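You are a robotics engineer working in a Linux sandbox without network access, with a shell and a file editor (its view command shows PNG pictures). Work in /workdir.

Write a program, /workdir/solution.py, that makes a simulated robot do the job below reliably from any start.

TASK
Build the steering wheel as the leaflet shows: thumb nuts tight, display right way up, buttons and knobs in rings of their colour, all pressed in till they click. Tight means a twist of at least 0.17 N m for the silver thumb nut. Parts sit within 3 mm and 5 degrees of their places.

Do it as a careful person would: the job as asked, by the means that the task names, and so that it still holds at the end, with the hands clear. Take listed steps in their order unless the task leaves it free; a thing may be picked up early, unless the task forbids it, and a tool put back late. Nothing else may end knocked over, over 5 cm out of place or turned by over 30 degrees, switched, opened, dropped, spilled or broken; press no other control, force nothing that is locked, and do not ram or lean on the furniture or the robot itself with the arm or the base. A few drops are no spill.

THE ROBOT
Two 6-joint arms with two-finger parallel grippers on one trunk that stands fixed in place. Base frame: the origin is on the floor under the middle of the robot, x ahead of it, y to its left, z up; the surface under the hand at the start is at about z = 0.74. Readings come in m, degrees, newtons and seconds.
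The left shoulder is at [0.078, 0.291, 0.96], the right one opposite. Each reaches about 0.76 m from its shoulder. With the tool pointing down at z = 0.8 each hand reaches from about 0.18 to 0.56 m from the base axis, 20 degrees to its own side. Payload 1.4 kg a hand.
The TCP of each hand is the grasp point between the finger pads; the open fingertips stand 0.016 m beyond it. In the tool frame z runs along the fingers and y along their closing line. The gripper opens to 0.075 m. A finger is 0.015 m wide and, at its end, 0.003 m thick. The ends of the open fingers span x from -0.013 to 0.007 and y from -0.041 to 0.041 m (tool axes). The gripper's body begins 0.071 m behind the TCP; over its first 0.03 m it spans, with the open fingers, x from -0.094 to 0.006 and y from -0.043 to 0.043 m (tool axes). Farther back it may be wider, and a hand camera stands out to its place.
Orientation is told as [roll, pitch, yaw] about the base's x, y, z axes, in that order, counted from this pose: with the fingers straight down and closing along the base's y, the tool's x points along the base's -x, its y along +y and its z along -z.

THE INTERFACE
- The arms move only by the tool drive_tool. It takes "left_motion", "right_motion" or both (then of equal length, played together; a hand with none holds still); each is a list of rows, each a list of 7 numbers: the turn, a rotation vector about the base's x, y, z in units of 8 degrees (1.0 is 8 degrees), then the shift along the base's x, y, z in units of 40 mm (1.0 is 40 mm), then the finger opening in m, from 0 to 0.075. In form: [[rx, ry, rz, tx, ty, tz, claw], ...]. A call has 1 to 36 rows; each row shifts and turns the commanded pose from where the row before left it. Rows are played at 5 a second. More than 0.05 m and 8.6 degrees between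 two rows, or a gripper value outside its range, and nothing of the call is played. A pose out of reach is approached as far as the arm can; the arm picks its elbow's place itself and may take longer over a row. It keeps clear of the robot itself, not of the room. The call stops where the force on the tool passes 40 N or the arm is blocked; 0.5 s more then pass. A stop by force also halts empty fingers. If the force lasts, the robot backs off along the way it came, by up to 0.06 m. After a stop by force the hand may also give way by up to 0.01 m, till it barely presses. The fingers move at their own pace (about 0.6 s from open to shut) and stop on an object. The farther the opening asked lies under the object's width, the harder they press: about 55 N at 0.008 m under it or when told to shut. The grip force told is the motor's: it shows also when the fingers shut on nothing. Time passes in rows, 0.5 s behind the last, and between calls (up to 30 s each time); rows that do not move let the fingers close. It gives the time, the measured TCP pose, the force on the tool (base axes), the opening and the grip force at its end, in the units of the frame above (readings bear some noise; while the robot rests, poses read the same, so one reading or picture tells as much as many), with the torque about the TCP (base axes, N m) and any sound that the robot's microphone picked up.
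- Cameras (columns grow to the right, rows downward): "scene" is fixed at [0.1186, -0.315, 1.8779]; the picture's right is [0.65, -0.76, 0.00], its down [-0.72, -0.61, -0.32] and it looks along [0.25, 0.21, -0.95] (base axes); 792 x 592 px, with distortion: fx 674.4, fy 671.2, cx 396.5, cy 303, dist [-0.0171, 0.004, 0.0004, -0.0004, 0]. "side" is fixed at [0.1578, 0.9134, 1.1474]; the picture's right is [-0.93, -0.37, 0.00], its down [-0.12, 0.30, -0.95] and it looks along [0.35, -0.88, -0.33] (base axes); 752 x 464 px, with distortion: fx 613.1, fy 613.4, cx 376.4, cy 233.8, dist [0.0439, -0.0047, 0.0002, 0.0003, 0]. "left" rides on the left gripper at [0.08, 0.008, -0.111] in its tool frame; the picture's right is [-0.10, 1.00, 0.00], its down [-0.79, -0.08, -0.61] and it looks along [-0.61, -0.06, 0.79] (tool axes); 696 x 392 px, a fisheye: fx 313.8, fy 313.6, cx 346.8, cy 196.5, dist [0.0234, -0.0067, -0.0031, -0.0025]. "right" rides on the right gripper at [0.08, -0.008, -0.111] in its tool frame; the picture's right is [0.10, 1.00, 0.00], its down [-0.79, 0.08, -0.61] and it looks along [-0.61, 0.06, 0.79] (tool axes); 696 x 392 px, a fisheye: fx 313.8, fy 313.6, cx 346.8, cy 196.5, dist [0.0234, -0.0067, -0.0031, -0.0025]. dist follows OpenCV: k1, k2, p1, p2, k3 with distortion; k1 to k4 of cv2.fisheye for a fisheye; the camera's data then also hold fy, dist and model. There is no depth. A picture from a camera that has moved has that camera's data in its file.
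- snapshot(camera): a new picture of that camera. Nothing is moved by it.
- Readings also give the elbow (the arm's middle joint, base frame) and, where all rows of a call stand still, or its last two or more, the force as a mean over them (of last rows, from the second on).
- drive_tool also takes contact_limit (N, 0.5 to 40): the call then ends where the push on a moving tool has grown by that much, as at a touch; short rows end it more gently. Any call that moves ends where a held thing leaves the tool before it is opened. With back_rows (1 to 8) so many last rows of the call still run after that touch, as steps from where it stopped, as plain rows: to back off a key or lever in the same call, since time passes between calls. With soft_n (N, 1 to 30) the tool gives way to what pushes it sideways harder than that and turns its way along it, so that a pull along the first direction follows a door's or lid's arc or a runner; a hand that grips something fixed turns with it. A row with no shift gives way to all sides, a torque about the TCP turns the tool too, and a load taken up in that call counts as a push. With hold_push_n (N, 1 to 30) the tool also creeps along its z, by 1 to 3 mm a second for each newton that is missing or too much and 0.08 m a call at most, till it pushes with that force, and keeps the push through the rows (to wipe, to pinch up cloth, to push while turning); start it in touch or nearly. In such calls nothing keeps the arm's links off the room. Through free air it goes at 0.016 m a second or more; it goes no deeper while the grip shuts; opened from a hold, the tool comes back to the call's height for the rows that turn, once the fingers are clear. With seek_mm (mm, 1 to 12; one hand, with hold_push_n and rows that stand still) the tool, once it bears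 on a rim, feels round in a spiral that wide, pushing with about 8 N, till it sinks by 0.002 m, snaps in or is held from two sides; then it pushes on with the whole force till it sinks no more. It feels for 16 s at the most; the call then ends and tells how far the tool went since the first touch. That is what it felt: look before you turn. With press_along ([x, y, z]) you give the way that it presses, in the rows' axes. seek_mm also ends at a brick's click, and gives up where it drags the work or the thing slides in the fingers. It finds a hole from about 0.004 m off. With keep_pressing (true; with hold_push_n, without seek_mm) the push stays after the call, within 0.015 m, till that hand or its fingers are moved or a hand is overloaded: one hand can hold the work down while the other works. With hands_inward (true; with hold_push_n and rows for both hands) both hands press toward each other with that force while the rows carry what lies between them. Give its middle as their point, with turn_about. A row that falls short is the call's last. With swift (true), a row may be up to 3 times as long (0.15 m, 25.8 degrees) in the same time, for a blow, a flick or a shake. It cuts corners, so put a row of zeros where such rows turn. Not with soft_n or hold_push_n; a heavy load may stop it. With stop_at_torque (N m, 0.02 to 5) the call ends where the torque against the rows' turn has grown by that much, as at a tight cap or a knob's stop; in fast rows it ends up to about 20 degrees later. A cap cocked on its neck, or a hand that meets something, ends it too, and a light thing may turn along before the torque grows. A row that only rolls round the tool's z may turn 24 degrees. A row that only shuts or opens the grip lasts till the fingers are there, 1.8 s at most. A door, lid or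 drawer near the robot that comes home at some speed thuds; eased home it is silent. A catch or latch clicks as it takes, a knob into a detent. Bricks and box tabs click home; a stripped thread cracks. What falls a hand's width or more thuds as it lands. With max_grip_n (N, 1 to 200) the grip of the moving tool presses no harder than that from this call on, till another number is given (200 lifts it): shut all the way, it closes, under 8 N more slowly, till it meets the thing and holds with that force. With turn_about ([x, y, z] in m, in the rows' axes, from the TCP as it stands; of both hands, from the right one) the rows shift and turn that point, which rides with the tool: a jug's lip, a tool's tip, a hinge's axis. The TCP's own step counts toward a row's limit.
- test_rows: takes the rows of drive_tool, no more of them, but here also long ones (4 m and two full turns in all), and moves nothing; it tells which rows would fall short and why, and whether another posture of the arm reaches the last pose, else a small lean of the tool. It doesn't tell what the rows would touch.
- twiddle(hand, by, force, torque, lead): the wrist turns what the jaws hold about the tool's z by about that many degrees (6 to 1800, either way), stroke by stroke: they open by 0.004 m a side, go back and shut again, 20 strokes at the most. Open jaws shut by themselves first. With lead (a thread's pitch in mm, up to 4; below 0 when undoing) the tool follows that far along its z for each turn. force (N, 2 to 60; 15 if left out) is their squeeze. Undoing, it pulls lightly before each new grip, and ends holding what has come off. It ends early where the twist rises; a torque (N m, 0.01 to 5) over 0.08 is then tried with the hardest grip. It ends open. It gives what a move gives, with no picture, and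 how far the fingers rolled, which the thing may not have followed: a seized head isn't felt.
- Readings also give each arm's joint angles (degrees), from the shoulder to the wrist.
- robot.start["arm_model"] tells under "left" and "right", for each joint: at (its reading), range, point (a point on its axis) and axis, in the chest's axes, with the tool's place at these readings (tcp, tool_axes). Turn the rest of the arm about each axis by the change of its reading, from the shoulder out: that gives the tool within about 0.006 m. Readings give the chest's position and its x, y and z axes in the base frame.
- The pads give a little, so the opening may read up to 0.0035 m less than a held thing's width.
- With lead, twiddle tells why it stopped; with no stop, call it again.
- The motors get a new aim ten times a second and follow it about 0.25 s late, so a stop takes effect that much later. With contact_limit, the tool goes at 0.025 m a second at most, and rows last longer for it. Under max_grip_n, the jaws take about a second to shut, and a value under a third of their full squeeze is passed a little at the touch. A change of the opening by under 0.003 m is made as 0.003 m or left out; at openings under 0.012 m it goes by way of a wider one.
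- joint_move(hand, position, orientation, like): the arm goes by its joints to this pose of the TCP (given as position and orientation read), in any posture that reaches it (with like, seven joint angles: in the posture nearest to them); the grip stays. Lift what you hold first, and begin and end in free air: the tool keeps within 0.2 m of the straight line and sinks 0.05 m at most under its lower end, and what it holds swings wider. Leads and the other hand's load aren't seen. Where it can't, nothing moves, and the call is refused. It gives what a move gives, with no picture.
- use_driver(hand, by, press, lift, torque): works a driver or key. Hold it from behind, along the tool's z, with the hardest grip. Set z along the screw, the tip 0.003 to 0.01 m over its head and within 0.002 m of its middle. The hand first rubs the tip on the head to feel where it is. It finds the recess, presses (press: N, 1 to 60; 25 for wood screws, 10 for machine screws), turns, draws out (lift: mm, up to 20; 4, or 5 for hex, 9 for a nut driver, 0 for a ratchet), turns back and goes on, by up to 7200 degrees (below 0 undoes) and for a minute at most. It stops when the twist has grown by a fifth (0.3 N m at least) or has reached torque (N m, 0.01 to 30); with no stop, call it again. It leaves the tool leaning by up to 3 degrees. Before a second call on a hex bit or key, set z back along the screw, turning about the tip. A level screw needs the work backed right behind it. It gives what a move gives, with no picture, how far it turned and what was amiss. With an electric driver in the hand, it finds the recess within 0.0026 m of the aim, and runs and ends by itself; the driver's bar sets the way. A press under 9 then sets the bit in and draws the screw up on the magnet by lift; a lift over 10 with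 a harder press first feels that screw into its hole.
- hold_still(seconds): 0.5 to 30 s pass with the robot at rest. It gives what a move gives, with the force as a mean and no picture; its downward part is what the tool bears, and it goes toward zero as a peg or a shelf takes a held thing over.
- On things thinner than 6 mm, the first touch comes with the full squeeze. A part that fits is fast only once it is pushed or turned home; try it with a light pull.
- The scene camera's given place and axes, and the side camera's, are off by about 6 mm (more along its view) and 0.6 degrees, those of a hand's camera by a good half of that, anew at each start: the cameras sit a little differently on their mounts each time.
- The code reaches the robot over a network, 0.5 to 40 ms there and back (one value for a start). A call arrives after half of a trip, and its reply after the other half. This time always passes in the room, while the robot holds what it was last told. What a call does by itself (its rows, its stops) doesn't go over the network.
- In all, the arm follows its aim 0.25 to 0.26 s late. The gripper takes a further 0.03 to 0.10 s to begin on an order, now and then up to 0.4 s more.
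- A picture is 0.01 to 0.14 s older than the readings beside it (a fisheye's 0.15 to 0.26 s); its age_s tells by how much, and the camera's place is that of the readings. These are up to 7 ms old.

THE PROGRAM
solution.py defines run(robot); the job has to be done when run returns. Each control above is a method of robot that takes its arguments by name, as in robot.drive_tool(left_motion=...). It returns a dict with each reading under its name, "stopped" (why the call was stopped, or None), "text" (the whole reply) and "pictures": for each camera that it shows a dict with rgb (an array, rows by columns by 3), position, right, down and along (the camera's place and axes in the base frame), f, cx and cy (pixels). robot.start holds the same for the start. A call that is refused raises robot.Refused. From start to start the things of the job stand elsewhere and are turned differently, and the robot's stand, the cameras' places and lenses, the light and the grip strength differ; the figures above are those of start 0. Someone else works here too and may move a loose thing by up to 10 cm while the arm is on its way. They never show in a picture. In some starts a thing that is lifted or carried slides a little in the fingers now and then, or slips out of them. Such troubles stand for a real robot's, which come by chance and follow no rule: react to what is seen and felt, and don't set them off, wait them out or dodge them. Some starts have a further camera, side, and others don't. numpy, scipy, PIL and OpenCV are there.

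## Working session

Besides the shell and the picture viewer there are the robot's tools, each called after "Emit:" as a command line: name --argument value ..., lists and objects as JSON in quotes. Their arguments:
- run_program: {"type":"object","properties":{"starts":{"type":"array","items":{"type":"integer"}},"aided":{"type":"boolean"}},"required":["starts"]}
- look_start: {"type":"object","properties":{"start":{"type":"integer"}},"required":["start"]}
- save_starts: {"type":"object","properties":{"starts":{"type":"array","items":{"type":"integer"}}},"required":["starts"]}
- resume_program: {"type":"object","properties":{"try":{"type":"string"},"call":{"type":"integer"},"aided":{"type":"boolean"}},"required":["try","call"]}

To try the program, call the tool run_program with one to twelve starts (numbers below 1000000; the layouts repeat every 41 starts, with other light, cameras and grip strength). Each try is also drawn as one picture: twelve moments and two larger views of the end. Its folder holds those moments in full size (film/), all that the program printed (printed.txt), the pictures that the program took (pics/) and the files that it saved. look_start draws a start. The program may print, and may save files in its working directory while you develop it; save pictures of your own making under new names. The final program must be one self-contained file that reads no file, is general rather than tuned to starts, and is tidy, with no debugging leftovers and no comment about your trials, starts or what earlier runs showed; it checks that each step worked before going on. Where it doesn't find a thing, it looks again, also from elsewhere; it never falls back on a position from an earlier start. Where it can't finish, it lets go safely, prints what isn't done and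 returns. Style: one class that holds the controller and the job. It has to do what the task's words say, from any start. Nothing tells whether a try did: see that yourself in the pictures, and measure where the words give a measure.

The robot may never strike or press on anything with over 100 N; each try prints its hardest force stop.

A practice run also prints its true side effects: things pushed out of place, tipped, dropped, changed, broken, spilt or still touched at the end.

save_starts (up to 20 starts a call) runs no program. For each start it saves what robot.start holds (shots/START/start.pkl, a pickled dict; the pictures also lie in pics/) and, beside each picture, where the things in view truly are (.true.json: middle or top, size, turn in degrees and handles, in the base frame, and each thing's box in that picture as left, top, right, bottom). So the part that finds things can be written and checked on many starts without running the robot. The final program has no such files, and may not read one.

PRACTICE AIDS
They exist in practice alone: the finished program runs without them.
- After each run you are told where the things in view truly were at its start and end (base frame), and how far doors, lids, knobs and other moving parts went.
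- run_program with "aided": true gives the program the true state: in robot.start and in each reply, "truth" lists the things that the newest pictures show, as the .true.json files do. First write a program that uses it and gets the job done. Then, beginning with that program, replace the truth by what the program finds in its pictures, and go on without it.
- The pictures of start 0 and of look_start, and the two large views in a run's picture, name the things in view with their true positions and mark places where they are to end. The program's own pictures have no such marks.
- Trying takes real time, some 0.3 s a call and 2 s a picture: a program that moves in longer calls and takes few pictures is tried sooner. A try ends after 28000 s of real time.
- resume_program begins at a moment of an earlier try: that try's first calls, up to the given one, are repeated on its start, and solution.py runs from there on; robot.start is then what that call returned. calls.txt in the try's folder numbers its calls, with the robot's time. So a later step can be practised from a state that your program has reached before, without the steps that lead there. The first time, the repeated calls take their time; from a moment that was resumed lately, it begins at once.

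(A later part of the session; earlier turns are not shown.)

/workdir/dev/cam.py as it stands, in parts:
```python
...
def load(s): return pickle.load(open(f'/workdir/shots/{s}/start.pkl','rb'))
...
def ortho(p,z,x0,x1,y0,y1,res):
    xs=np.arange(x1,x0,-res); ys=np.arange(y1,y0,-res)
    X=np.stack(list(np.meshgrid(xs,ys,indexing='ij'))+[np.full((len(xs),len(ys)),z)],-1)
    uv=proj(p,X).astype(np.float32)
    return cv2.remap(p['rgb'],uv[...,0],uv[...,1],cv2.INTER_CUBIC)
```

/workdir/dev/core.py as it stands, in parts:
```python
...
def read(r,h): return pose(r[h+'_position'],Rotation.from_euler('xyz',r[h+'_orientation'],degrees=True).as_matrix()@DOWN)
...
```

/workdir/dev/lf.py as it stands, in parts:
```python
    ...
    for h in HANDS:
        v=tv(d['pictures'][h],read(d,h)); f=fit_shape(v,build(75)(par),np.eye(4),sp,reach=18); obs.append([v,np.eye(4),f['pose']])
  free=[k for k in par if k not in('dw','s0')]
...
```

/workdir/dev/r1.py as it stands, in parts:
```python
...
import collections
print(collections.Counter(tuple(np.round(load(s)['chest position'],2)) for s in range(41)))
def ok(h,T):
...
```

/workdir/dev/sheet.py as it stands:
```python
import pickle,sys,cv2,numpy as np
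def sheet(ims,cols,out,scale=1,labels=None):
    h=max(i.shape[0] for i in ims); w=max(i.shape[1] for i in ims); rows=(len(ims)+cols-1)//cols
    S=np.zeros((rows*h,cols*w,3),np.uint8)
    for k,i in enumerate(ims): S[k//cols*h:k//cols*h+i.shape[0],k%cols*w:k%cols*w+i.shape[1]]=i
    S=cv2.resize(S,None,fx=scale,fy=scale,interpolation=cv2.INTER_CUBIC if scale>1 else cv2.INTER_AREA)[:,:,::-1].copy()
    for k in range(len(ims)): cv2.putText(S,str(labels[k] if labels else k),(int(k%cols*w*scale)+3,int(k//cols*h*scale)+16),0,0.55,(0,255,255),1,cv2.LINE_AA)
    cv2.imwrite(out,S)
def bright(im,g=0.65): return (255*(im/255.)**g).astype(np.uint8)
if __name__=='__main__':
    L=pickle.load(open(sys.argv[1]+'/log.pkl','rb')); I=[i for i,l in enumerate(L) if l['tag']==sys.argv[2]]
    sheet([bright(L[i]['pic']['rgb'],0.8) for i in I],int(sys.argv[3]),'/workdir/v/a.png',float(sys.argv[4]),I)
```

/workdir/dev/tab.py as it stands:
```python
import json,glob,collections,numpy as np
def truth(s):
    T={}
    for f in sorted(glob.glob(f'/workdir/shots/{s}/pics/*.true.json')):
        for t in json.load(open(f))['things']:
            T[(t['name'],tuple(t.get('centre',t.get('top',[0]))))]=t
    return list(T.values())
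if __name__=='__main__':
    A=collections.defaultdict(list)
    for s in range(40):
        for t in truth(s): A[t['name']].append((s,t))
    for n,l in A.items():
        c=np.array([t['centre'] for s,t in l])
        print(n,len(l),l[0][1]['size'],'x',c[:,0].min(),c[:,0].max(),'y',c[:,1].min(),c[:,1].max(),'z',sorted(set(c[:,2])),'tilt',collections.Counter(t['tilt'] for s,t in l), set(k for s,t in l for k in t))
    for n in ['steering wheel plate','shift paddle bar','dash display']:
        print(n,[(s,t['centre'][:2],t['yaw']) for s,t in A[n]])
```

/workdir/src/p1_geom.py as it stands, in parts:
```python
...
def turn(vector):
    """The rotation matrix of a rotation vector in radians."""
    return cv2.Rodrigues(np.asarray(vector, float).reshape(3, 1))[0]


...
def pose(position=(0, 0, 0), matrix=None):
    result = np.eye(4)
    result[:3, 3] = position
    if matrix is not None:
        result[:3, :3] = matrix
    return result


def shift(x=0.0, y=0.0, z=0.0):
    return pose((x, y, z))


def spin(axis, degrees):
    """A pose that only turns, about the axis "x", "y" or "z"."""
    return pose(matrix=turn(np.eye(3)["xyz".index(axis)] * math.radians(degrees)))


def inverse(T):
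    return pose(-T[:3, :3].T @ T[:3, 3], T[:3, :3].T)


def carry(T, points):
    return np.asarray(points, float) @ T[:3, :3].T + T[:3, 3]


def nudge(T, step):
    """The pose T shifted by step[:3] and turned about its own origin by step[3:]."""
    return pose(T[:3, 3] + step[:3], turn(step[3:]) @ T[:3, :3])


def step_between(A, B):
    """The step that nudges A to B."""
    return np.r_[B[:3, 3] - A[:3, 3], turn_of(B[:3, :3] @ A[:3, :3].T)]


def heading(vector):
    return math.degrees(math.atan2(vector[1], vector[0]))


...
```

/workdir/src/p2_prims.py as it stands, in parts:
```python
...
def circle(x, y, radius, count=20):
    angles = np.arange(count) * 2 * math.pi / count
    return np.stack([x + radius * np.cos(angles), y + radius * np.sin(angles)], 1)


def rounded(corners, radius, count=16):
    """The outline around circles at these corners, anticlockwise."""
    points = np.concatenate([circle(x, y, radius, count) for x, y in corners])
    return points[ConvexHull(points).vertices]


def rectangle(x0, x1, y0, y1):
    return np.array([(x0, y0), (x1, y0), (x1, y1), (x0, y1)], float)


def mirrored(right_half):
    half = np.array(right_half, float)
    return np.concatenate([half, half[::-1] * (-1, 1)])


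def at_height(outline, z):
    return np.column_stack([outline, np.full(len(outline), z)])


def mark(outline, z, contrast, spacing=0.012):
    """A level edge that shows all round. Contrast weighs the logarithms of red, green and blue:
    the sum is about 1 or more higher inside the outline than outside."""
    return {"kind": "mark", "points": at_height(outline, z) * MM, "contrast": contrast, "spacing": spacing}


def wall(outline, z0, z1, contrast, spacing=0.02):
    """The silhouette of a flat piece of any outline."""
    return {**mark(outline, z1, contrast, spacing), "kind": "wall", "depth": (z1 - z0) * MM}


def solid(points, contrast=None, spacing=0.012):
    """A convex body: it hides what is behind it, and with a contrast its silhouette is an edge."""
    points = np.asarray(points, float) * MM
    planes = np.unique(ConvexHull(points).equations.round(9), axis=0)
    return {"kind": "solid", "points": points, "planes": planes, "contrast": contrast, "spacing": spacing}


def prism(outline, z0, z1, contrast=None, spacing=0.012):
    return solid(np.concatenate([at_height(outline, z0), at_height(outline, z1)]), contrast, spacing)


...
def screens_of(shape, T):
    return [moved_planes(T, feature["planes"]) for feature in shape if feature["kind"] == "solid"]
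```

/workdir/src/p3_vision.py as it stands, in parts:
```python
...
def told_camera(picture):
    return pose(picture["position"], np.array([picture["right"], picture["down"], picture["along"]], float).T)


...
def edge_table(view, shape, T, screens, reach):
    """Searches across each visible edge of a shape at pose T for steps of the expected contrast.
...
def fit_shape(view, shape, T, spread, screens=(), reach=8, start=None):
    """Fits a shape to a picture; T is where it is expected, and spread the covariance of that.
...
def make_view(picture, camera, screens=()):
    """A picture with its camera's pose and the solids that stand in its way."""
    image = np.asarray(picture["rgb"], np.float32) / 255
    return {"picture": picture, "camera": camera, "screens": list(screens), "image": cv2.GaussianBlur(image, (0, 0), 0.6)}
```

```bash
cd /workdir; cat > src/p4_arm.py <<'E'


# ---------------------------------------------------------------- the arms

TOOL_DOWN = np.diag([-1.0, 1.0, -1.0, 1.0])
UPPER_ARM, FOREARM, FOREARM_BEND = 0.264, math.hypot(0.245, 0.06), math.atan2(0.06, 0.245)
LINKS = (((0, 0, 0), 2), ((0.02, 0, 0), 1), ((0, 0, UPPER_ARM), 1), ((0.245, 0, 0.06), 1), ((0.074, 0, 0), 2), ((0, 0, 0), 0))
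WRIST_TO_TOOL = pose((0.1663, 0, -0.044), [[0, 0, 1], [0, 1, 0], [-1, 0, 0]])
LOWEST_ANGLES = np.radians([-100, -80, -70, -84, -80, -114])
HIGHEST_ANGLES = np.radians([100, 110, 62, 84, 80, 114])
PAD = np.array([0.0, 0.0, 9 * MM])


def side_of(hand):
    return 1.0 if hand == "left" else -1.0


def other(hand):
    return HANDS[hand == "left"]


def shoulder_of(hand):
    return np.array([0.06, 0.3 * side_of(hand), 0.96])


def tool_pose(position, yaw, pitch):
    """A tool that points down; with a positive pitch its fingers lean away from its camera."""
    return pose(position) @ spin("z", yaw) @ spin("y", -pitch) @ TOOL_DOWN


def arm_pose(hand, angles):
    """The tool's pose at these joint angles, and a point and the direction of each joint's axis."""
    T, axes = pose(shoulder_of(hand)), []
    for (offset, axis), angle in zip(LINKS, angles):
        T = T @ pose(offset, turn(np.eye(3)[axis] * angle))
        axes.append((T[:3, 3], T[:3, axis]))
    return T @ WRIST_TO_TOOL, axes


def arm_angles(hand, poses):
    """The joint angles for one tool pose or many; beyond its reach the arm is stretched."""
    wrist = poses @ inverse(WRIST_TO_TOOL)
    x, y, z = np.moveaxis(wrist[..., :3, 3] - shoulder_of(hand), -1, 0)
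    swing = np.arctan2(y, x)
    cos, sin = np.cos(swing)[..., None], np.sin(swing)[..., None]
    out = cos * wrist[..., 0, :3] + sin * wrist[..., 1, :3]
    across = cos * wrist[..., 1, :3] - sin * wrist[..., 0, :3]
    up = wrist[..., 2, :3]
    lean, dip = np.arcsin(np.clip(across[..., 0], -1, 1)), np.arctan2(-up[..., 0], out[..., 0])
    roll = np.arctan2(-across[..., 2], across[..., 1])
    far, high = np.hypot(x, y) - 0.02 - 0.074 * np.cos(dip), z + 0.074 * np.sin(dip)
    bend = np.arccos(np.clip((far ** 2 + high ** 2 - UPPER_ARM ** 2 - FOREARM ** 2) / (2 * UPPER_ARM * FOREARM), -1, 1))
    lift = np.arctan2(far, high) - np.arctan2(FOREARM * np.sin(bend), UPPER_ARM + FOREARM * np.cos(bend))
    elbow = bend + FOREARM_BEND - math.pi / 2
    return np.stack([swing, lift, elbow, dip - lift - elbow, lean, roll], -1)


def joint_room(angles):
    """Degrees to the nearest limit of a joint."""
    return np.degrees(np.minimum(angles - LOWEST_ANGLES, HIGHEST_ANGLES - angles).min(-1))


def told_tool(reply, hand):
    matrix = Rotation.from_euler("xyz", reply[hand + "_orientation"], degrees=True).as_matrix()
    return pose(reply[hand + "_position"], matrix) @ TOOL_DOWN


def finger_edges(opening):
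    """The outlines of the fingers as their own camera sees them."""
    outline = np.array([(7, 22.1, -48), (7, 18, -38), (7, 11.2, -22), (7, 6.7, -10), (7, 4.65, 3), (7, 2.8, 13), (7, 1.2, 14.7),
                        (4.5, 0, 15.5), (-5.8, 0, 13), (-17.4, 0.1, 0), (-36.1, 1.4, -20)]) * MM + (0, opening / 2, 0)
    return [{"kind": "mark", "points": points, "contrast": (-0.7, -0.7, 0), "spacing": 0.008}
            for points in (outline, outline[::-1] * (1, -1, 1))]


def gripper_solids(opening):
    finger = np.array([(7, 0, 16), (-4, 0, 16), (7, 2.5, 16), (-4, 2.5, 16), (7, 0, -62), (7, 28, -62), (-75, 0, -62), (-75, 26, -62)])
    finger = finger + (0, opening / 2 / MM, 0)
    return [solid(finger), solid(finger * (1, -1, 1)), prism(rectangle(-94, 12, -70, 70), -90, -56)]


def gripper_points(opening):
    """Points on the fingers, and points on the gripper's body, its camera and the wrist."""
    half = opening / 2 / MM
    sections = ((16, -4, 3), (8, -10, 4), (0, -17, 5), (-10, -26, 7), (-22, -38, 11), (-38, -58, 18), (-55, -90, 28))
    fingers = [(x, side * (half + y), z) for z, back, thick in sections for side in (1, -1)
               for x, y in ((7, 0), (7, thick), ((7 + back) / 2, thick), (back, 0), (back, thick / 2))]
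    body = [(x, y, -62) for x in (-94, -40, 12) for y in (-45, -15, 15, 45)]
    body += [(x, y, z) for x in (-94, 12) for y in (-45, 0, 45) for z in (-100, -190)]
    body += [(x, y, z) for x in (70, 103) for y in (-22, 0, 22) for z in (-104, -137)] + [(40, 0, -125)]
    return np.array(fingers) * MM, np.array(body) * MM


def box_around(points, yaw=0.0):
    """The planes of an upright eight-sided box around these points."""
    angles = np.radians(yaw + 45 * np.arange(8))
    normals = np.concatenate([np.stack([np.cos(angles), np.sin(angles), np.zeros(8)], 1), [UP, -UP]])
    return {"planes": np.column_stack([normals, -(points @ normals.T).max(0)]), "middle": points.mean(0),
            "size": np.linalg.norm(points - points.mean(0), axis=1).max()}


def clearance(poses, points, boxes, enough=0.05):
    """For each of many poses, how far these points that ride on it stay off the boxes."""
    gaps = np.full(len(poses), enough)
    extent = np.linalg.norm(points, axis=1).max()
    for box in boxes:
        near = np.linalg.norm(poses[:, :3, 3] - box["middle"], axis=1) < box["size"] + extent + enough
        planes = (box["planes"] @ poses[near]).astype(np.float32)
        heights = planes[..., :3] @ points.T.astype(np.float32) + planes[..., 3:]
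        gaps[near] = np.minimum(gaps[near], heights.max(1).min(1))
    return gaps


def lowest(poses, points):
    return (poses[:, 2, :3] @ points.T).min(1) + poses[:, 2, 3]
E
cd dev; python - <<'E'
import pickle,sys
for f in ('p1_geom','p2_prims','p3_vision','p4_arm'): exec(compile(open(f'/workdir/src/{f}.py').read(),f,'exec'))
from cam import load
d=load(0); print(d['arm_model']['left']['range'],d['arm_model']['right']['range'])
rng=np.random.default_rng(0)
for i in range(3):
    q=rng.uniform(LOWEST_ANGLES,HIGHEST_ANGLES)*.6; print((arm_angles('left',arm_pose('left',q)[0])-q).round(6))
for h in HANDS: print(np.degrees(arm_angles(h,told_tool(d,h))).round(1),d[h+'_joint angles'])
E
```

```text
[[-148.0, 173.0], [-88.0, 118.0], [0.0, 0.0], [2.0, 175.0], [-88.0, 88.0], [2.0, 178.0], [-118.0, 118.0]] [[-148.0, 173.0], [-88.0, 118.0], [0.0, 0.0], [2.0, 175.0], [-88.0, 88.0], [2.0, 178.0], [-118.0, 118.0]]
[-0.  0. -0. -0. -0.  0.]
[-0. -0. -0.  0.  0.  0.]
[-0. -0.  0. -0.  0.  0.]
[-27.3   9.1   2.1  78.3   0.1 -26.6] [27.3, 9.1, 0.0, 92.1, 78.3, 90.1, 26.6]
[30.4 14.6 -4.6 79.6 -0.2 30. ] [30.4, 14.6, 0.0, 85.4, 79.6, 90.2, 30.0]
```

```bash
cd /workdir; cat > src/p5_parts.py <<'E'


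# ---------------------------------------------------------------- the things of the job
# The jig's frame has its origin on the table under the hub, x to the right and y away from the robot.
# A part's frame has its origin on the face that comes to rest, with z up.

TABLE = 0.74
STUDS = ((27, 10), (-27, 10), (0, -26))
STUD_TIP = 84
DARK = np.array([-0.7, -0.7, -0.7])
SILVER = ((0.8, 0.8, 1.2), (-7, 0, 7))
RINGS = {"red": (-98, 62), "yellow": (-65, 72), "white": (-62, 36), "green": (98, 62), "orange": (65, 72),
         "blue": (62, 36), "purple": (-54, -36), "gold": (54, -36)}
KNOBS = ("purple", "gold")
BUTTONS = tuple(colour for colour in RINGS if colour not in KNOBS)
RING_CONTRAST = {"red": (2, 0, 0), "yellow": (0.9, 0.9, 0), "white": (0.5, 0.5, 0.5), "green": (0, 2, 0),
                 "orange": (1.4, 0, 0), "blue": (0, 0, 2), "purple": (1, 0, 1.5), "gold": (0.9, 0.9, 0)}
CAP_CONTRAST = {"red": (2, -2, 0), "yellow": (0.7, 0.7, -1.4), "white": SILVER, "green": (-2, 2, 0),
                "orange": (1.3, 0, -1.3), "blue": (-1, 0, 1), "purple": (0, -1.5, 1.5), "gold": (0.7, 0.7, -1.4)}


def holes(centres, radius, z, contrast=(-1, -1, -1)):
    return [mark(circle(x, y, radius), z, contrast, 0.005) for x, y in centres]


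def box_outline(half_x, half_y, radius):
    return rounded(rectangle(radius - half_x, half_x - radius, radius - half_y, half_y - radius), radius)


def turned_body(profile, contrast):
    """A convex body of revolution from pairs of radius and height."""
    return solid(np.concatenate([at_height(circle(0, 0, radius), z) for radius, z in profile]), contrast, 0.005)


def jig_shape():
    shape = [wall(rectangle(-139.8, 139.8, -85.1, 39.5), 0, 7, (-2.2, 0, 1.2)),
             mark(rectangle(-30.3, 30.3, -82.9, -69.4), 7, (1.6, 0.4, -0.6)),
             mark(circle(0, 0, 37, 48), 40, SILVER), prism(circle(0, 0, 36.5), 34, 39.8), prism(circle(0, 0, 27), 7, 34)]
    shape += [prism(circle(x, -52.4, 6), 7, 58, ((1.5, 1, 0), (-5, 0, 6))) for x in (-105.4, 105.4)]
    return shape + [prism(circle(x, y, 3, 8), 40, STUD_TIP) for x, y in STUDS]


def bar_shape():
    outline = mirrored([(8.8, -37.7), (14.3, -35.3), (34.1, -18.6), (39.2, -15.1), (46.6, -12.8), (76, -10), (78.3, -32.8),
                        (80.9, -34.9), (95.3, -30.4), (97.8, -22.8), (97.9, 24.8), (95.4, 32.7), (81.7, 37), (78.4, 36.3),
                        (76.5, 16.5), (37.4, 22)])
    pieces = (rectangle(-98, -77, -34, 36), rectangle(77, 98, -34, 36), rectangle(-77, 77, -11, 19),
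              np.array([(-38, -11), (-10, -37), (10, -37), (38, -11)]))
    return ([wall(outline, 0, 4, (-0.9, 0, 0.9), 0.012)] + holes(STUDS, 3.45, 4, (1.2, 0, -1.2))
            + [prism(piece, 0.5, 3.9) for piece in pieces])


def wheel_shape():
    outline = mirrored([(39.4, -61.8), (74.8, -62), (88.6, -63.2), (100.5, -65.7), (110.5, -67.4), (119.8, -63.4), (128, -56.7),
                        (130.3, -44.9), (130.9, -9.3), (130.2, 28.2), (128.1, 52.1), (121.5, 66.7), (112.2, 80.4),
                        (97.2, 85.7), (78.8, 89.1), (39.4, 89.7)])
    shape = [wall(outline, 0, 4, DARK), prism(outline * 0.98, 0.5, 3.9)]
    for colour, (x, y) in RINGS.items():
        outer, inner = (14.5, 10.9) if colour in KNOBS else (11.25, 7.4)
        contrast = np.array(RING_CONTRAST[colour])
        shape += [mark(circle(x, y, outer, 32), 4, contrast), mark(circle(x, y, inner, 32), 4, -contrast)]
    return shape


def triangle_shape(height, contrast, shiny):
    outline = rounded(STUDS, 9.25, 24)
    edges = [mark(outline, height, contrast, 0.008)] if shiny else []
    return edges + [prism(outline, 0, height, None if shiny else contrast, 0.008)] + holes(STUDS, 3.35, height)


def nut_shape():
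    return [mark(circle(0, 0, 11, 24), 12.5, SILVER, 0.005), prism(circle(0, 0, 11), 0, 12.5)] + holes([(0, 0)], 3.1, 12.5)


def button_shape(colour):
    return [turned_body([(9, 0), (9, 9.3), (6, 13.1)], CAP_CONTRAST[colour]),
            turned_body([(4.7, -12.1), (5.55, -11), (5.55, 0)], (-1, -1, 0))]


def knob_shape(colour):
    return [turned_body([(11.1, 0), (11.1, 11.3), (8.6, 14)], CAP_CONTRAST[colour]), prism(circle(0, 0, 4, 8), -8, 0)]


def display_shape():
    return [prism(box_outline(41, 21.5, 3), 0, 15.5, (-0.7, -0.7, 0), 0.008),
            mark(rectangle(-35.3, 35.3, -16.3, 10.9), 15.5, (0, 1, 0))] + [prism(circle(x, 0, 3, 8), -8, 0) for x in (-25, 25)]


def grip_shape():
    layers = [at_height(box_outline(44 - inset, 13.5 - inset, 6 - inset / 2), z) for z, inset in ((0, 3), (3, 0), (13, 0), (16.5, 1.5), (18, 5))]
    return [solid(np.concatenate(layers), (-1.5, 0, 0.7), 0.008)] + [prism(circle(x, 0, 3, 8), -8, 0) for x in (-20, 20)]


def holds(places, yaws, width, low, pitches=range(-20, 57, 4)):
    """Ways to take a part: fingers at these places and yaws, their lowest point at the height low."""
    tips = np.array([(7, 0, 15), (4.5, 0, 16), (-4, 0, 16)]) * MM - PAD
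    found = []
    for (x, y), yaw, pitch in itertools.product(places, yaws, pitches):
        T = tool_pose((x * MM, y * MM, 0), yaw, pitch)
        depth = -(tips @ T[2, :3]).min()
        found.append({"pose": shift(z=low * MM + depth) @ T @ pose(-PAD), "width": width * MM, "pitch": pitch})
    return found


def triangle_holds(low):
    slant = math.degrees(math.atan2(36, 27))
    return (holds([(0, -8)], (0, 180), 54.5, low)
            + holds([(-9.7, -3)], (slant, slant - 180), 61.7, low) + holds([(9.7, -3)], (-slant, 180 - slant), 61.7, low))


def make_parts():
    """The parts in the leaflet's order: shape, seat on the jig, the turns that leave it the same, and ways to hold it."""
    def part(name, kind, shape, seat, turns, ways, rests):
        return {"name": name, "kind": kind, "shape": shape, "seat": shift(*np.array(seat[:3]) * MM) @ spin("z", sum(seat[3:])),
                "turns": turns, "holds": ways, "rests": rests}

    any_turn = tuple(range(0, 360, 15))
    lobes = [(x, y) for x in (-87.5, 87.5) for y in (-23, 27)]
    parts = [part("paddle bar", "bar", bar_shape(), (0, 0, 40), (0,), holds(lobes, (90, -90), 20, -5), 22),
             part("spacer", "spacer", triangle_shape(14, SILVER, True), (0, 0, 44), (0,), triangle_holds(3), 0),
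             part("wheel plate", "wheel", wheel_shape(), (0, 0, 58), (0,), holds([(-115, -8), (115, -8)], (90, -90), 32, -5), 22),
             part("clamp plate", "clamp", triangle_shape(8, (1.2, -1.2, 0), False), (0, 0, 62), (0,), triangle_holds(1.5), 0)]
    for number, (x, y) in enumerate(STUDS):
        parts.append(part(f"thumb nut {number + 1}", "nut", nut_shape(), (x, y, 70), any_turn, holds([(0, 0)], any_turn, 22, 2.5), 0))
    for colour in BUTTONS:
        parts.append(part(colour + " button", colour, button_shape(colour), (*RINGS[colour], 62), any_turn,
                          holds([(0, 0)], any_turn, 18, 2), 0))
    for colour in KNOBS:
        parts.append(part(colour + " knob", colour, knob_shape(colour), (*RINGS[colour], 62), any_turn,
                          holds([(0, 0)], any_turn, 22, 2.5), 8))
    parts.append(part("display", "display", display_shape(), (0, 62, 62), (0,), holds([(0, 0)], (0, 180), 43, 3), 8))
    for side in HANDS:
        parts.append(part(side + " grip", "grip", grip_shape(), (-116 * side_of(side), -10, 62, 90), (0, 180),
                          holds([(0, 0)], (0, 180), 27, 3), 8))
    return parts


def corners_of(shape):
    return np.concatenate([feature["points"] for feature in shape])


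def boxes_of(shape, T):
    """Boxes around the solids of a shape."""
    yaw = heading(T[:3, 0])
    return [box_around(carry(T, feature["points"]), yaw) for feature in shape if feature["kind"] == "solid"]
E
cat > src/p7_core.py <<'E'


# ---------------------------------------------------------------- the controller and the job

def spread_of(*deviations):
    """A pose's covariance from three deviations in mm and three in degrees."""
    return np.diag(np.r_[np.array(deviations[:3]) * MM, np.radians(deviations[3:])] ** 2)


def lever(point, origin):
    """Turns a step about origin into the same step about point."""
    matrix = np.eye(6)
    matrix[:3, 3:] = np.cross(np.eye(3), point - origin).T
    return matrix


def upright(T):
    U, _, V = np.linalg.svd(T[:3, :3])
    return pose(T[:3, 3], U @ V)


class Trouble(Exception):
    """A step did not come off."""


class WheelBuilder:
    """Keeps one Kalman filter over the arms' errors, the cameras' mounts and the things' poses, and does the job."""

    def __init__(self, robot):
        self.robot, self.reading = robot, robot.start
        self.parts, self.jig_shape = make_parts(), jig_shape()
        self.opening = {hand: min(max(self.reading[hand + "_grip_width"], 0.0), 0.075) for hand in HANDS}
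        self.held = {hand: None for hand in HANDS}
        self.value, self.carrier, self.slot, self.spread = {}, {}, {}, np.zeros((0, 0))
        self.told_mount, self.angles = {}, {}
        self.shapes = {"jig": self.jig_shape}
        for hand in HANDS:
            told = told_tool(self.reading, hand)
            self.angles[hand] = arm_angles(hand, told)
            self.told_mount[hand] = inverse(told) @ upright(told_camera(self.reading["pictures"][hand]))
            self.believe(hand + " offset", np.zeros(6), np.eye(6) * math.radians(2.0) ** 2)
            self.believe(hand + " play", np.zeros(6), np.eye(6) * PLAY ** 2)
            self.believe(hand + " camera", self.told_mount[hand], spread_of(3.5, 2.5, 4, 0.3, 0.3, 0.3), hand)
            self.believe(hand + " fingers", np.eye(4), spread_of(0.1, 0.1, 0.1, 0.05, 0.05, 0.05), hand)

    # ------------------------------------------------------------ what is believed

    def believe(self, name, value, spread, carrier=None):
        """Starts afresh on six unknowns: joint errors, or a pose in the room or in the carrier's tool frame."""
        if name not in self.slot:
            self.slot[name] = slice(len(self.spread), len(self.spread) + 6)
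            self.spread = np.pad(self.spread, (0, 6))
        slot = self.slot[name]
        self.spread[slot, :] = self.spread[:, slot] = 0.0
        self.spread[slot, slot] = spread
        self.value[name], self.carrier[name] = value, carrier

    def loosen(self, name, spread):
        self.spread[self.slot[name], self.slot[name]] += spread

    def joint_error(self, hand):
        return self.value[hand + " offset"] + self.value[hand + " play"]

    def tool(self, hand):
        return arm_pose(hand, self.angles[hand] + self.joint_error(hand))[0]

    def where(self, name):
        carrier = self.carrier[name]
        return self.value[name] if carrier is None else self.tool(carrier) @ self.value[name]

    def sensitivity(self, name, point):
        """How all the unknowns move a point that rides on this pose."""
        rows, carrier = np.zeros((6, len(self.spread))), self.carrier[name]
        frame = np.eye(3)
        if carrier is not None:
            tool, axes = arm_pose(carrier, self.angles[carrier] + self.joint_error(carrier))
            joints = np.array([np.r_[np.cross(axis, point - origin), axis] for origin, axis in axes]).T
            rows[:, self.slot[carrier + " offset"]] = rows[:, self.slot[carrier + " play"]] = joints
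            frame = tool[:3, :3]
        rows[:, self.slot[name]] = lever(point, self.where(name)[:3, 3]) @ np.kron(np.eye(2), frame)
        return rows

    def take_reading(self, reply):
        self.reading = reply
        for hand in HANDS:
            self.follow(hand, told_tool(reply, hand))

    def follow(self, hand, told):
        """The arm is now read at this pose; the farther it went, the less is known of the play in its joints."""
        angles = arm_angles(hand, told)
        moved = np.maximum(abs(angles - self.angles[hand]) - math.radians(0.1), 0.0)
        kept, slot = math.exp(-np.linalg.norm(moved) / PLAY_MEMORY), self.slot[hand + " play"]
        self.value[hand + " play"] = self.value[hand + " play"] * kept
        self.spread[slot, :] *= kept
        self.spread[:, slot] *= kept
        self.loosen(hand + " play", np.diag((1 - kept ** 2) * PLAY ** 2 + np.minimum(moved, BACKLASH) ** 2))
        self.angles[hand] = angles

    def snap(self, camera):
        picture = self.robot.snapshot(camera=camera)["pictures"][camera]
        if camera in HANDS:
            self.follow(camera, upright(told_camera(picture)) @ inverse(self.told_mount[camera]))
        elif camera + " camera" not in self.value:
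            self.believe(camera + " camera", upright(told_camera(picture)), spread_of(7, 7, 10, 0.6, 0.6, 0.6))
        return {**make_view(picture, self.where(camera + " camera")), "name": camera}

    def screens(self, but):
        """The solids that may hide a thing from a camera."""
        found = []
        for hand in HANDS:
            if but != hand + " fingers":
                found += screens_of(gripper_solids(self.reading[hand + "_grip_width"]), self.tool(hand))
        for name, shape in self.shapes.items():
            if name != but:
                found += screens_of(shape, self.where(name))
        return found

    def measure(self, view, name, shape=None, start=None):
        """Fits a thing's edges to a view, within what is known of it."""
        T, camera = self.where(name), view["name"] + " camera"
        view["camera"] = self.where(camera)
        rows = self.sensitivity(name, T[:3, 3]) - self.sensitivity(camera, T[:3, 3])
        doubt = rows @ self.spread @ rows.T + spread_of(0.05, 0.05, 0.05, 0.02, 0.02, 0.02)
        distance = np.linalg.norm(T[:3, 3] - view["camera"][:3, 3])
        reach = int(np.clip(2.5 * math.sqrt(np.trace(doubt[:3, :3])) * view["picture"]["f"] / distance, 5, 26))
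        fit = fit_shape(view, shape or self.shapes[name], T, doubt, self.screens(name), reach, start)
        return {**fit, "rows": rows, "doubt": doubt, "step": step_between(T, fit["pose"])}

    def accept(self, fit):
        """Lets a fit correct all that is believed."""
        rows, doubt, information = fit["rows"], fit["doubt"], fit["information"]
        tempered = np.linalg.solve(np.eye(6) + information @ FIT_NOISE, information)
        surprise = np.linalg.solve(np.eye(6) + information @ FIT_NOISE, (np.linalg.inv(doubt) + information) @ fit["step"])
        damping, gain = np.linalg.inv(np.eye(6) + tempered @ doubt), self.spread @ rows.T
        change = gain @ damping @ surprise
        self.spread = self.spread - gain @ damping @ tempered @ gain.T
        self.spread = (self.spread + self.spread.T) / 2
        for name, slot in self.slot.items():
            value = self.value[name]
            self.value[name] = value + change[slot] if value.ndim == 1 else nudge(value, change[slot])

    def observe(self, view, name, least=0.5, shape=None):
        """Measures a thing and, if enough of its edges are found, believes the result."""
        fit = self.measure(view, name, shape)
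        good = fit["share"] >= least and fit["count"] >= 20
        if good:
            self.accept(fit)
        return good

    # ------------------------------------------------------------ moving

    def told_for(self, hand, T):
        """What the arm reads when its tool truly is at T."""
        return arm_pose(hand, arm_angles(hand, T) - self.joint_error(hand))[0]

    def drive(self, hand, path, rest=2, pace=1.0, **options):
        """Leads the hand through these read poses, starting from its present reading."""
        rows, last = [], told_tool(self.reading, hand)
        for T in path:
            step = step_between(last, T)
            row = np.r_[np.degrees(step[3:]) / 8, step[:3] / 0.04]
            count = max(math.ceil(max(np.linalg.norm(row[:3]), np.linalg.norm(row[3:])) / pace), 1)
            rows += [(row / count).tolist() + [self.opening[hand]]] * count
            last = T
        rows += [[0.0] * 6 + [self.opening[hand]]] * rest
        for first in range(0, len(rows), 36):
            self.take_reading(self.robot.drive_tool(**{hand + "_motion": rows[first:first + 36]}, **options))
            if self.reading["stopped"]:
                break
        return self.reading

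    def glide(self, hand, T, within=1.0 * MM, rounds=3, pace=0.6):
        """Goes straight to a true pose and corrects what the soft joints leave over."""
        for _ in range(rounds):
            miss = step_between(self.tool(hand), T)
            if np.linalg.norm(miss[:3]) < within and np.linalg.norm(miss[3:]) * 0.08 < within:
                break
            if self.drive(hand, [self.told_for(hand, T)], pace=pace)["stopped"]:
                break
        return np.linalg.norm(step_between(self.tool(hand), T)[:3])

    def obstacles(self, but=()):
        boxes = list(ROBOT_BOXES)
        for name, shape in self.shapes.items():
            if name not in but and self.carrier[name] is None:
                boxes += boxes_of(shape, self.value[name])
        return boxes

    def travel(self, hand, T):
        """Goes to a true pose by way of the joints, rising as far as it takes to clear everything."""
        points = np.concatenate(gripper_points(self.opening[hand]))
        if self.held[hand]:
            points = np.concatenate([points, carry(self.value[self.held[hand]], corners_of(self.shapes[self.held[hand]])[::5])])
        boxes, ends, error = self.obstacles(), (self.tool(hand), T), self.joint_error(hand)
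        best = None
        for height in np.arange(min(end[2, 3] for end in ends), 1.02, 0.02).tolist() or [0.0]:
            raised = [shift(z=max(height - end[2, 3], 0.0)) @ end for end in ends]
            corners = arm_angles(hand, np.array([ends[0], *raised, ends[1]])) - error
            corners[1:3] = np.clip(corners[1:3], LOWEST_ANGLES, HIGHEST_ANGLES)
            legs = [np.linspace(a, b, int(np.degrees(abs(b - a)).max() / 5) + 2)[1:] for a, b in zip(corners, corners[1:])]
            crossing = np.array([arm_pose(hand, angles + error)[0] for angles in np.concatenate([corners[1:2], legs[1]])])
            gap = min(clearance(crossing, points, boxes).min(), lowest(crossing, points).min() - TABLE)
            if best is None or gap > best[0] + 1 * MM:
                best = gap, legs
            if gap > 0.022:
                break
        path = [arm_pose(hand, angles)[0] for angles in np.concatenate(best[1])]
        return self.drive(hand, path)

    def grasp(self, hand, opening, **options):
        self.opening[hand] = min(max(opening, 0.0), 0.075)
        return self.drive(hand, [], rest=2, **options)[hand + "_grip_width"]
E
sed -i 's/^def spread_of/PLAY, PLAY_MEMORY, BACKLASH = math.radians(0.35), math.radians(60), math.radians(0.12)\nROBOT_BOXES = [box_around(at_height(rectangle(-0.2, 0.13, -0.45, 0.45), 0.84) + np.outer((0, 1, 0, 1), UP) * 0.07)]\n\n\ndef spread_of/' src/p7_core.py
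python - <<'E'
s=open('/workdir/src/p7_core.py').read()
s=s.replace('''def lever(point''','''FIT_NOISE = spread_of(0.25, 0.25, 0.25, 0.12, 0.12, 0.12)


def lever(point''')
open('/workdir/src/p7_core.py','w').write(s)
E
cat > build.py <<'E'
import sys,glob
"""build.py [dev script ...]: joins the sources; with a script, adds the practice hooks and that script"""
s=''.join(open(f).read() for f in sorted(glob.glob('/workdir/src/p*.py')))
for f in sys.argv[1:]:
    if f==sys.argv[1]: s+='\n\n'+open('/workdir/dev/hook.py').read()
    if f!='-': s+='\n\n'+open(f).read()
open('/workdir/solution.py','w').write(s)
E
cat > dev/hook.py <<'E'
# ---- practice hooks
import pickle, time as _time
np.set_printoptions(precision=1, suppress=True, linewidth=220)
U6 = np.array([1e3, 1e3, 1e3, 57.3, 57.3, 57.3])
_W = WheelBuilder
_state = dict(n=0, calls=0, t0=_time.time(), truth=None)
def say(*a): print(f"[{_state['calls']}]", *a)
class _Spy:
    def __init__(s, robot): s._r = robot; s.start = robot.start; s.Refused = robot.Refused; _state['truth'] = robot.start.get('truth')
    def __getattr__(s, name):
        f = getattr(s._r, name)
        def call(**kw):
            r = f(**kw); _state['calls'] += 1
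            if r.get('truth'): _state['truth'] = r['truth']
            extra = {k: v for k, v in r.items() if k not in ('text', 'pictures', 'truth', 'stopped', 'time', 'chest position', 'chest axes') and not k.startswith(('left_', 'right_'))}
            if r.get('stopped') or extra: say('  reply', name, r.get('stopped') or '', extra or '')
            return r
        return call
_init = _W.__init__
def _init2(self, robot): _init(self, _Spy(robot))
_W.__init__ = _init2
_snap = _W.snap
def _snap2(self, camera):
    v = _snap(self, camera); _state['n'] += 1; v['n'] = _state['calls']
    v['draw'] = cv2.resize((255 * (v['picture']['rgb'] / 255.) ** .75).astype(np.uint8), None, fx=2, fy=2, interpolation=cv2.INTER_CUBIC)
    cv2.imwrite(f"o{v['n']:04d}.jpg", v['draw'][:, :, ::-1])
    pickle.dump(dict(picture=v['picture'], name=camera, belief={k: getattr(self, k) for k in ('value', 'carrier', 'slot', 'spread', 'angles', 'held', 'opening', 'told_mount')},
                     shapes=list(self.shapes), reading={k: x for k, x in self.reading.items() if k not in ('pictures', 'text', 'truth')}, truth=_state['truth']), open(f"s{v['n']:04d}.pkl", 'wb'))
    return v
_W.snap = _snap2
_observe = _W.observe
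def _observe2(self, view, name, least=0.5, shape=None):
    box = []; m = self.measure
    self.measure = lambda *a, **k: box.append(m(*a, **k)) or box[-1]
    good = _observe(self, view, name, least, shape); del self.measure
    f = box[-1]; view['camera'] = self.where(view['name'] + ' camera')
    t = edge_table(view, shape or self.shapes[name], self.where(name), self.screens(name), 3)
    if t is not None:
        ok = (t['weights'] * np.exp(-.5 * (t['offsets'] / .8) ** 2)).sum(1) > .2
        for p, o in zip(t['pixels'], ok): cv2.circle(view['draw'], tuple(np.round(((p + .5) * 2 - .5) * 8).astype(int)), 7, ((0, 255, 0) if good else (255, 255, 0)) if o else (255, 0, 255), -1, cv2.LINE_AA, 3)
        cv2.imwrite(f"o{view['n']:04d}.jpg", view['draw'][:, :, ::-1])
    say(f"  see {view['name'][0]} {name} {'ok' if good else 'NO'} {f['share']:.2f} n{f['count']}", f['step'] * U6, 'sd', np.sqrt(np.diag(f['doubt'])) * U6)
    return good
_W.observe = _observe2
E
```

```text
(no output)
```

```bash
cd /workdir/dev; sed -i "s/^for f in ('p1_geom','p2_prims','p3_vision'): exec.*/import glob\nfor f in sorted(glob.glob('\/workdir\/src\/p*.py')): exec(compile(open(f).read(),f,'exec'))/" core.py
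cat > j1.py <<'E'
from core import *
from cam import load,ortho
from tab import truth
J=jig_shape(); out={}
for s in range(41):
    d=load(s); p=d['pictures']['scene']; v=make_view(p,upright(told_camera(p)))
    o=np.log(ortho(p,.747,.2,.9,-.6,.5,.004).astype(np.float32)+10); m=np.clip((o[...,2]-o[...,0])*5+.3,-1,1)*(o.sum(2)>11.6)*(o[...,2]-o[...,0]<.35)
    best=None
    for yaw in ([-90] if s!=1 else range(-150,-110,4)):
        k=np.zeros((101,101),np.float32); c=carry(spin('z',yaw),at_height(rectangle(-140,140,-85,40),0))[:,:2]/4
        cv2.fillConvexPoly(k,np.round(50-c[:,::-1]).astype(np.int32),1); r=cv2.filter2D(np.maximum(m,0),-1,k)-cv2.filter2D(np.maximum(-m,0),-1,k)*.7
        i,j=np.unravel_index(r.argmax(),r.shape)
        for dx in(-.02,0,.02):
          for dy in(-.03,0,.03):
            f=fit_shape(v,J,shift(.9-i*.004+dx,.5-j*.004+dy,.74)@spin('z',yaw),spread_of(15,15,3,.5,.5,2),reach=12)
            if best is None or f['share']>best['share']: best=f
    out[s]=best['pose']; x,y=best['pose'][:2,3]
    D=[t for t in truth(s) if t['name']=='dash display']; R=[t['centre'][0] for t in truth(s) if 'button' in t['name'] and t['centre'][2]>.756]
    print(s,'%.2f (%.3f %.3f) %.0f dL %.3f dR %.3f'%(best['share'],x,y,heading(best['pose'][:,0]),np.hypot(x-.06,y-.3),np.hypot(x-.06,y+.3)),R[:1],D and (D[0]['centre'],D[0]['yaw'],D[0]['tilt']))
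pickle.dump(out,open('jigs.pkl','wb'))
E
python j1.py
```

```text
0 0.49 (0.477 -0.034) -90 dL 0.534 dR 0.495 [0.288] ([0.527, -0.415, 0.756], -90.0, 0)
1 0.00 (0.188 0.330) -150 dL 0.131 dR 0.643 [0.296] ([0.246, -0.695, 0.756], -124.0, 0)
2 0.89 (0.592 0.017) -90 dL 0.603 dR 0.620 [0.394] ([0.64, -0.386, 0.756], -108.0, 0)
3 0.29 (0.488 0.421) -91 dL 0.444 dR 0.838 [] ([0.63, -0.486, 0.752], 104.0, 0)
4 0.92 (0.577 -0.056) -90 dL 0.628 dR 0.572 [] ([0.623, -0.417, 0.756], -91.0, 0)
5 0.95 (0.495 -0.092) -90 dL 0.585 dR 0.482 [0.288] ([0.571, -0.431, 0.756], -76.0, 0)
6 0.21 (0.461 -0.566) -89 dL 0.954 dR 0.481 [] ([0.552, -0.335, 0.756], -84.0, 0)
7 0.00 (0.880 0.470) -90 dL 0.837 dR 1.125 [0.338] ([0.57, -0.479, 0.756], -96.0, 0)
8 0.66 (0.441 -0.114) -90 dL 0.563 dR 0.424 [0.245] ([0.477, -0.465, 0.756], -90.0, 0)
9 0.26 (0.214 0.071) -90 dL 0.276 dR 0.402 [0.338] ([0.754, -0.359, 0.752], -155.0, 0)
10 0.87 (0.546 0.003) -90 dL 0.569 dR 0.573 [0.338] ([0.583, -0.359, 0.756], -83.0, 0)
11 0.19 (0.496 0.516) -89 dL 0.487 dR 0.926 [0.388] ([0.661, -0.423, 0.752], -55.0, 0)
12 0.20 (0.503 0.163) -89 dL 0.464 dR 0.641 [0.288] ([0.503, -0.421, 0.756], -95.0, 0)
13 0.91 (0.538 -0.148) -90 dL 0.655 dR 0.501 [] ([0.7, -0.452, 0.752], -165.0, 0)
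14 0.07 (0.379 0.517) -87 dL 0.386 dR 0.877 [0.288] ([0.683, -0.491, 0.752], 32.0, 0)
15 0.98 (0.545 -0.031) -90 dL 0.588 dR 0.555 [0.353] ([0.615, -0.388, 0.756], -90.0, 0)
16 0.09 (0.445 0.471) -91 dL 0.421 dR 0.862 [0.388] ([0.61, -0.307, 0.756], -88.0, 0)
17 0.93 (0.494 0.046) -90 dL 0.502 dR 0.555 [] ([0.572, -0.318, 0.756], -83.0, 0)
18 0.75 (0.540 -0.136) -90 dL 0.648 dR 0.507 [0.338] ([0.577, -0.506, 0.756], -90.0, 0)
19 0.85 (0.546 -0.032) -90 dL 0.589 dR 0.555 [0.338] ([0.623, -0.403, 0.756], -80.0, 0)
20 0.00 (0.880 0.414) -90 dL 0.828 dR 1.087 [0.238] ([0.477, -0.515, 0.756], -90.0, 0)
21 0.52 (0.445 -0.041) -90 dL 0.514 dR 0.464 [] ([0.476, -0.376, 0.756], -92.0, 0)
22 0.94 (0.489 0.018) -90 dL 0.514 dR 0.534 [] ([0.562, -0.382, 0.756], -110.0, 0)
23 0.00 (0.188 -0.622) -90 dL 0.931 dR 0.347 [] ([0.647, -0.29, 0.752], 79.0, 0)
24 0.00 (0.876 0.462) -90 dL 0.832 dR 1.116 [] ([0.527, -0.465, 0.756], -90.0, 0)
25 0.19 (0.411 0.450) -92 dL 0.381 dR 0.828 [0.288] ([0.608, -0.235, 0.752], -74.0, 0)
26 0.94 (0.583 0.060) -89 dL 0.575 dR 0.635 [] ([0.697, -0.316, 0.756], -82.0, 0)
27 0.93 (0.479 0.055) -91 dL 0.485 dR 0.549 [0.288] ([0.743, -0.262, 0.752], 118.0, 0)
28 0.90 (0.494 -0.148) -90 dL 0.624 dR 0.459 [] ([0.527, -0.515, 0.756], -90.0, 0)
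29 0.91 (0.499 -0.102) -90 dL 0.595 dR 0.482 [0.288] ([0.7, -0.416, 0.752], -123.0, 0)
30 0.87 (0.579 -0.037) -90 dL 0.619 dR 0.582 [0.388] ([0.671, -0.54, 0.752], -56.0, 0)
31 0.16 (0.518 0.469) -88 dL 0.488 dR 0.895 [0.338] ([0.644, -0.343, 0.756], -72.0, 0)
32 0.83 (0.540 -0.153) -90 dL 0.660 dR 0.502 [0.338] ([0.577, -0.515, 0.756], -90.0, 0)
33 0.47 (0.488 -0.097) -90 dL 0.584 dR 0.473 [] ([0.58, -0.481, 0.752], -62.0, 0)
34 0.59 (0.499 0.007) -90 dL 0.528 dR 0.536 [] ([0.565, -0.298, 0.756], -113.0, 0)
35 0.23 (0.400 0.464) -94 dL 0.377 dR 0.836 [0.388] ([0.703, -0.364, 0.756], -63.0, 0)
36 0.89 (0.488 0.006) -90 dL 0.520 dR 0.526 [0.288] ([0.527, -0.365, 0.756], -90.0, 0)
37 0.49 (0.442 -0.098) -90 dL 0.551 dR 0.432 [] ([0.472, -0.459, 0.756], -94.0, 0)
38 0.93 (0.589 -0.139) -91 dL 0.687 dR 0.553 [0.388] ([0.682, -0.509, 0.756], -93.0, 0)
39 0.00 (0.876 -0.586) -90 dL 1.205 dR 0.865 [0.388] ([0.698, -0.36, 0.756], -73.0, 0)
40 0.94 (0.584 -0.037) -91 dL 0.623 dR 0.587 [0.388] ([0.704, -0.425, 0.756], -89.0, 0)
```

```bash
cd /workdir/dev; python - <<'E'
from tab import truth
import numpy as np, collections
A=collections.defaultdict(list)
for s in range(41):
    for t in truth(s):
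        x,y,z=t['centre']; d=min(np.hypot(x-.06,y-.3),np.hypot(x-.06,y+.3))
        A[t['name'].split()[-1]].append((round(float(d),3),s,x,y,int(t['yaw']),t['tilt']))
for k,l in A.items():
    l.sort(reverse=True); print(k,len(l),' '.join(f'{d}[s{s} {x},{y} {a}]' for d,s,x,y,a,t in l[:6]),'| median',l[len(l)//2][0],'min',l[-1], collections.Counter(t[-1] for t in l))
E
```

```text
bar 41 0.502[s1 0.543,-0.164 -120] 0.407[s35 0.464,0.352 -111] 0.393[s39 0.45,0.254 -82] 0.385[s4 0.441,0.242 -88] 0.38[s38 0.413,0.159 -86] 0.37[s32 0.406,0.168 -69] | median 0.288 min (0.178, 8, 0.222, 0.227, -116, 0) Counter({0: 41})
spacer 41 0.681[s39 0.708,-0.089 174] 0.678[s4 0.671,-0.007 119] 0.674[s30 0.689,-0.058 -65] 0.641[s38 0.679,-0.133 36] 0.58[s19 0.622,-0.158 113] 0.561[s24 0.62,-0.34 145] | median 0.334 min (0.196, 1, 0.187, -0.449, -52, 0) Counter({0: 41})
plate 82 0.739[s13 0.745,-0.576 84] 0.622[s1 0.681,-0.26 -137] 0.604[s39 0.646,0.154 -96] 0.598[s18 0.658,-0.292 -89] 0.594[s38 0.64,0.174 -92] 0.591[s35 0.65,0.271 -97] | median 0.454 min (0.178, 0, 0.229, -0.356, -53, 0) Counter({0: 82})
nut 123 0.518[s39 0.487,0.007 173] 0.508[s2 0.486,0.023 170] 0.501[s11 0.461,0.0 -75] 0.495[s30 0.455,-0.002 74] 0.49[s4 0.488,-0.061 23] 0.488[s16 0.457,-0.017 -118] | median 0.401 min (0.246, 1, 0.277, -0.416, 120, 0) Counter({0: 123})
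button 246 0.469[s39 0.444,0.03 -150] 0.465[s26 0.501,-0.151 -111] 0.45[s39 0.506,-0.239 133] 0.448[s40 0.438,-0.06 -79] 0.438[s19 0.387,0.008 -14] 0.437[s7 0.451,0.104 -163] | median 0.326 min (0.141, 21, 0.201, -0.291, -86, 90) Counter({90: 168, 73: 40, 0: 38})
knob 82 0.711[s11 0.742,-0.501 78] 0.612[s32 0.574,-0.633 -151] 0.604[s12 0.631,-0.496 76] 0.584[s40 0.636,-0.397 -89] 0.584[s38 0.617,-0.475 -93] 0.569[s14 0.544,-0.6 170] | median 0.441 min (0.223, 12, 0.282, -0.278, 170, 0) Counter({0: 82})
display 41 0.697[s9 0.754,-0.359 -155] 0.684[s27 0.743,-0.262 118] 0.658[s13 0.7,-0.452 -165] 0.656[s40 0.704,-0.425 -89] 0.656[s38 0.682,-0.509 -93] 0.656[s30 0.671,-0.54 -56] | median 0.557 min (0.423, 21, 0.476, -0.376, -92, 0) Counter({0: 41})
```

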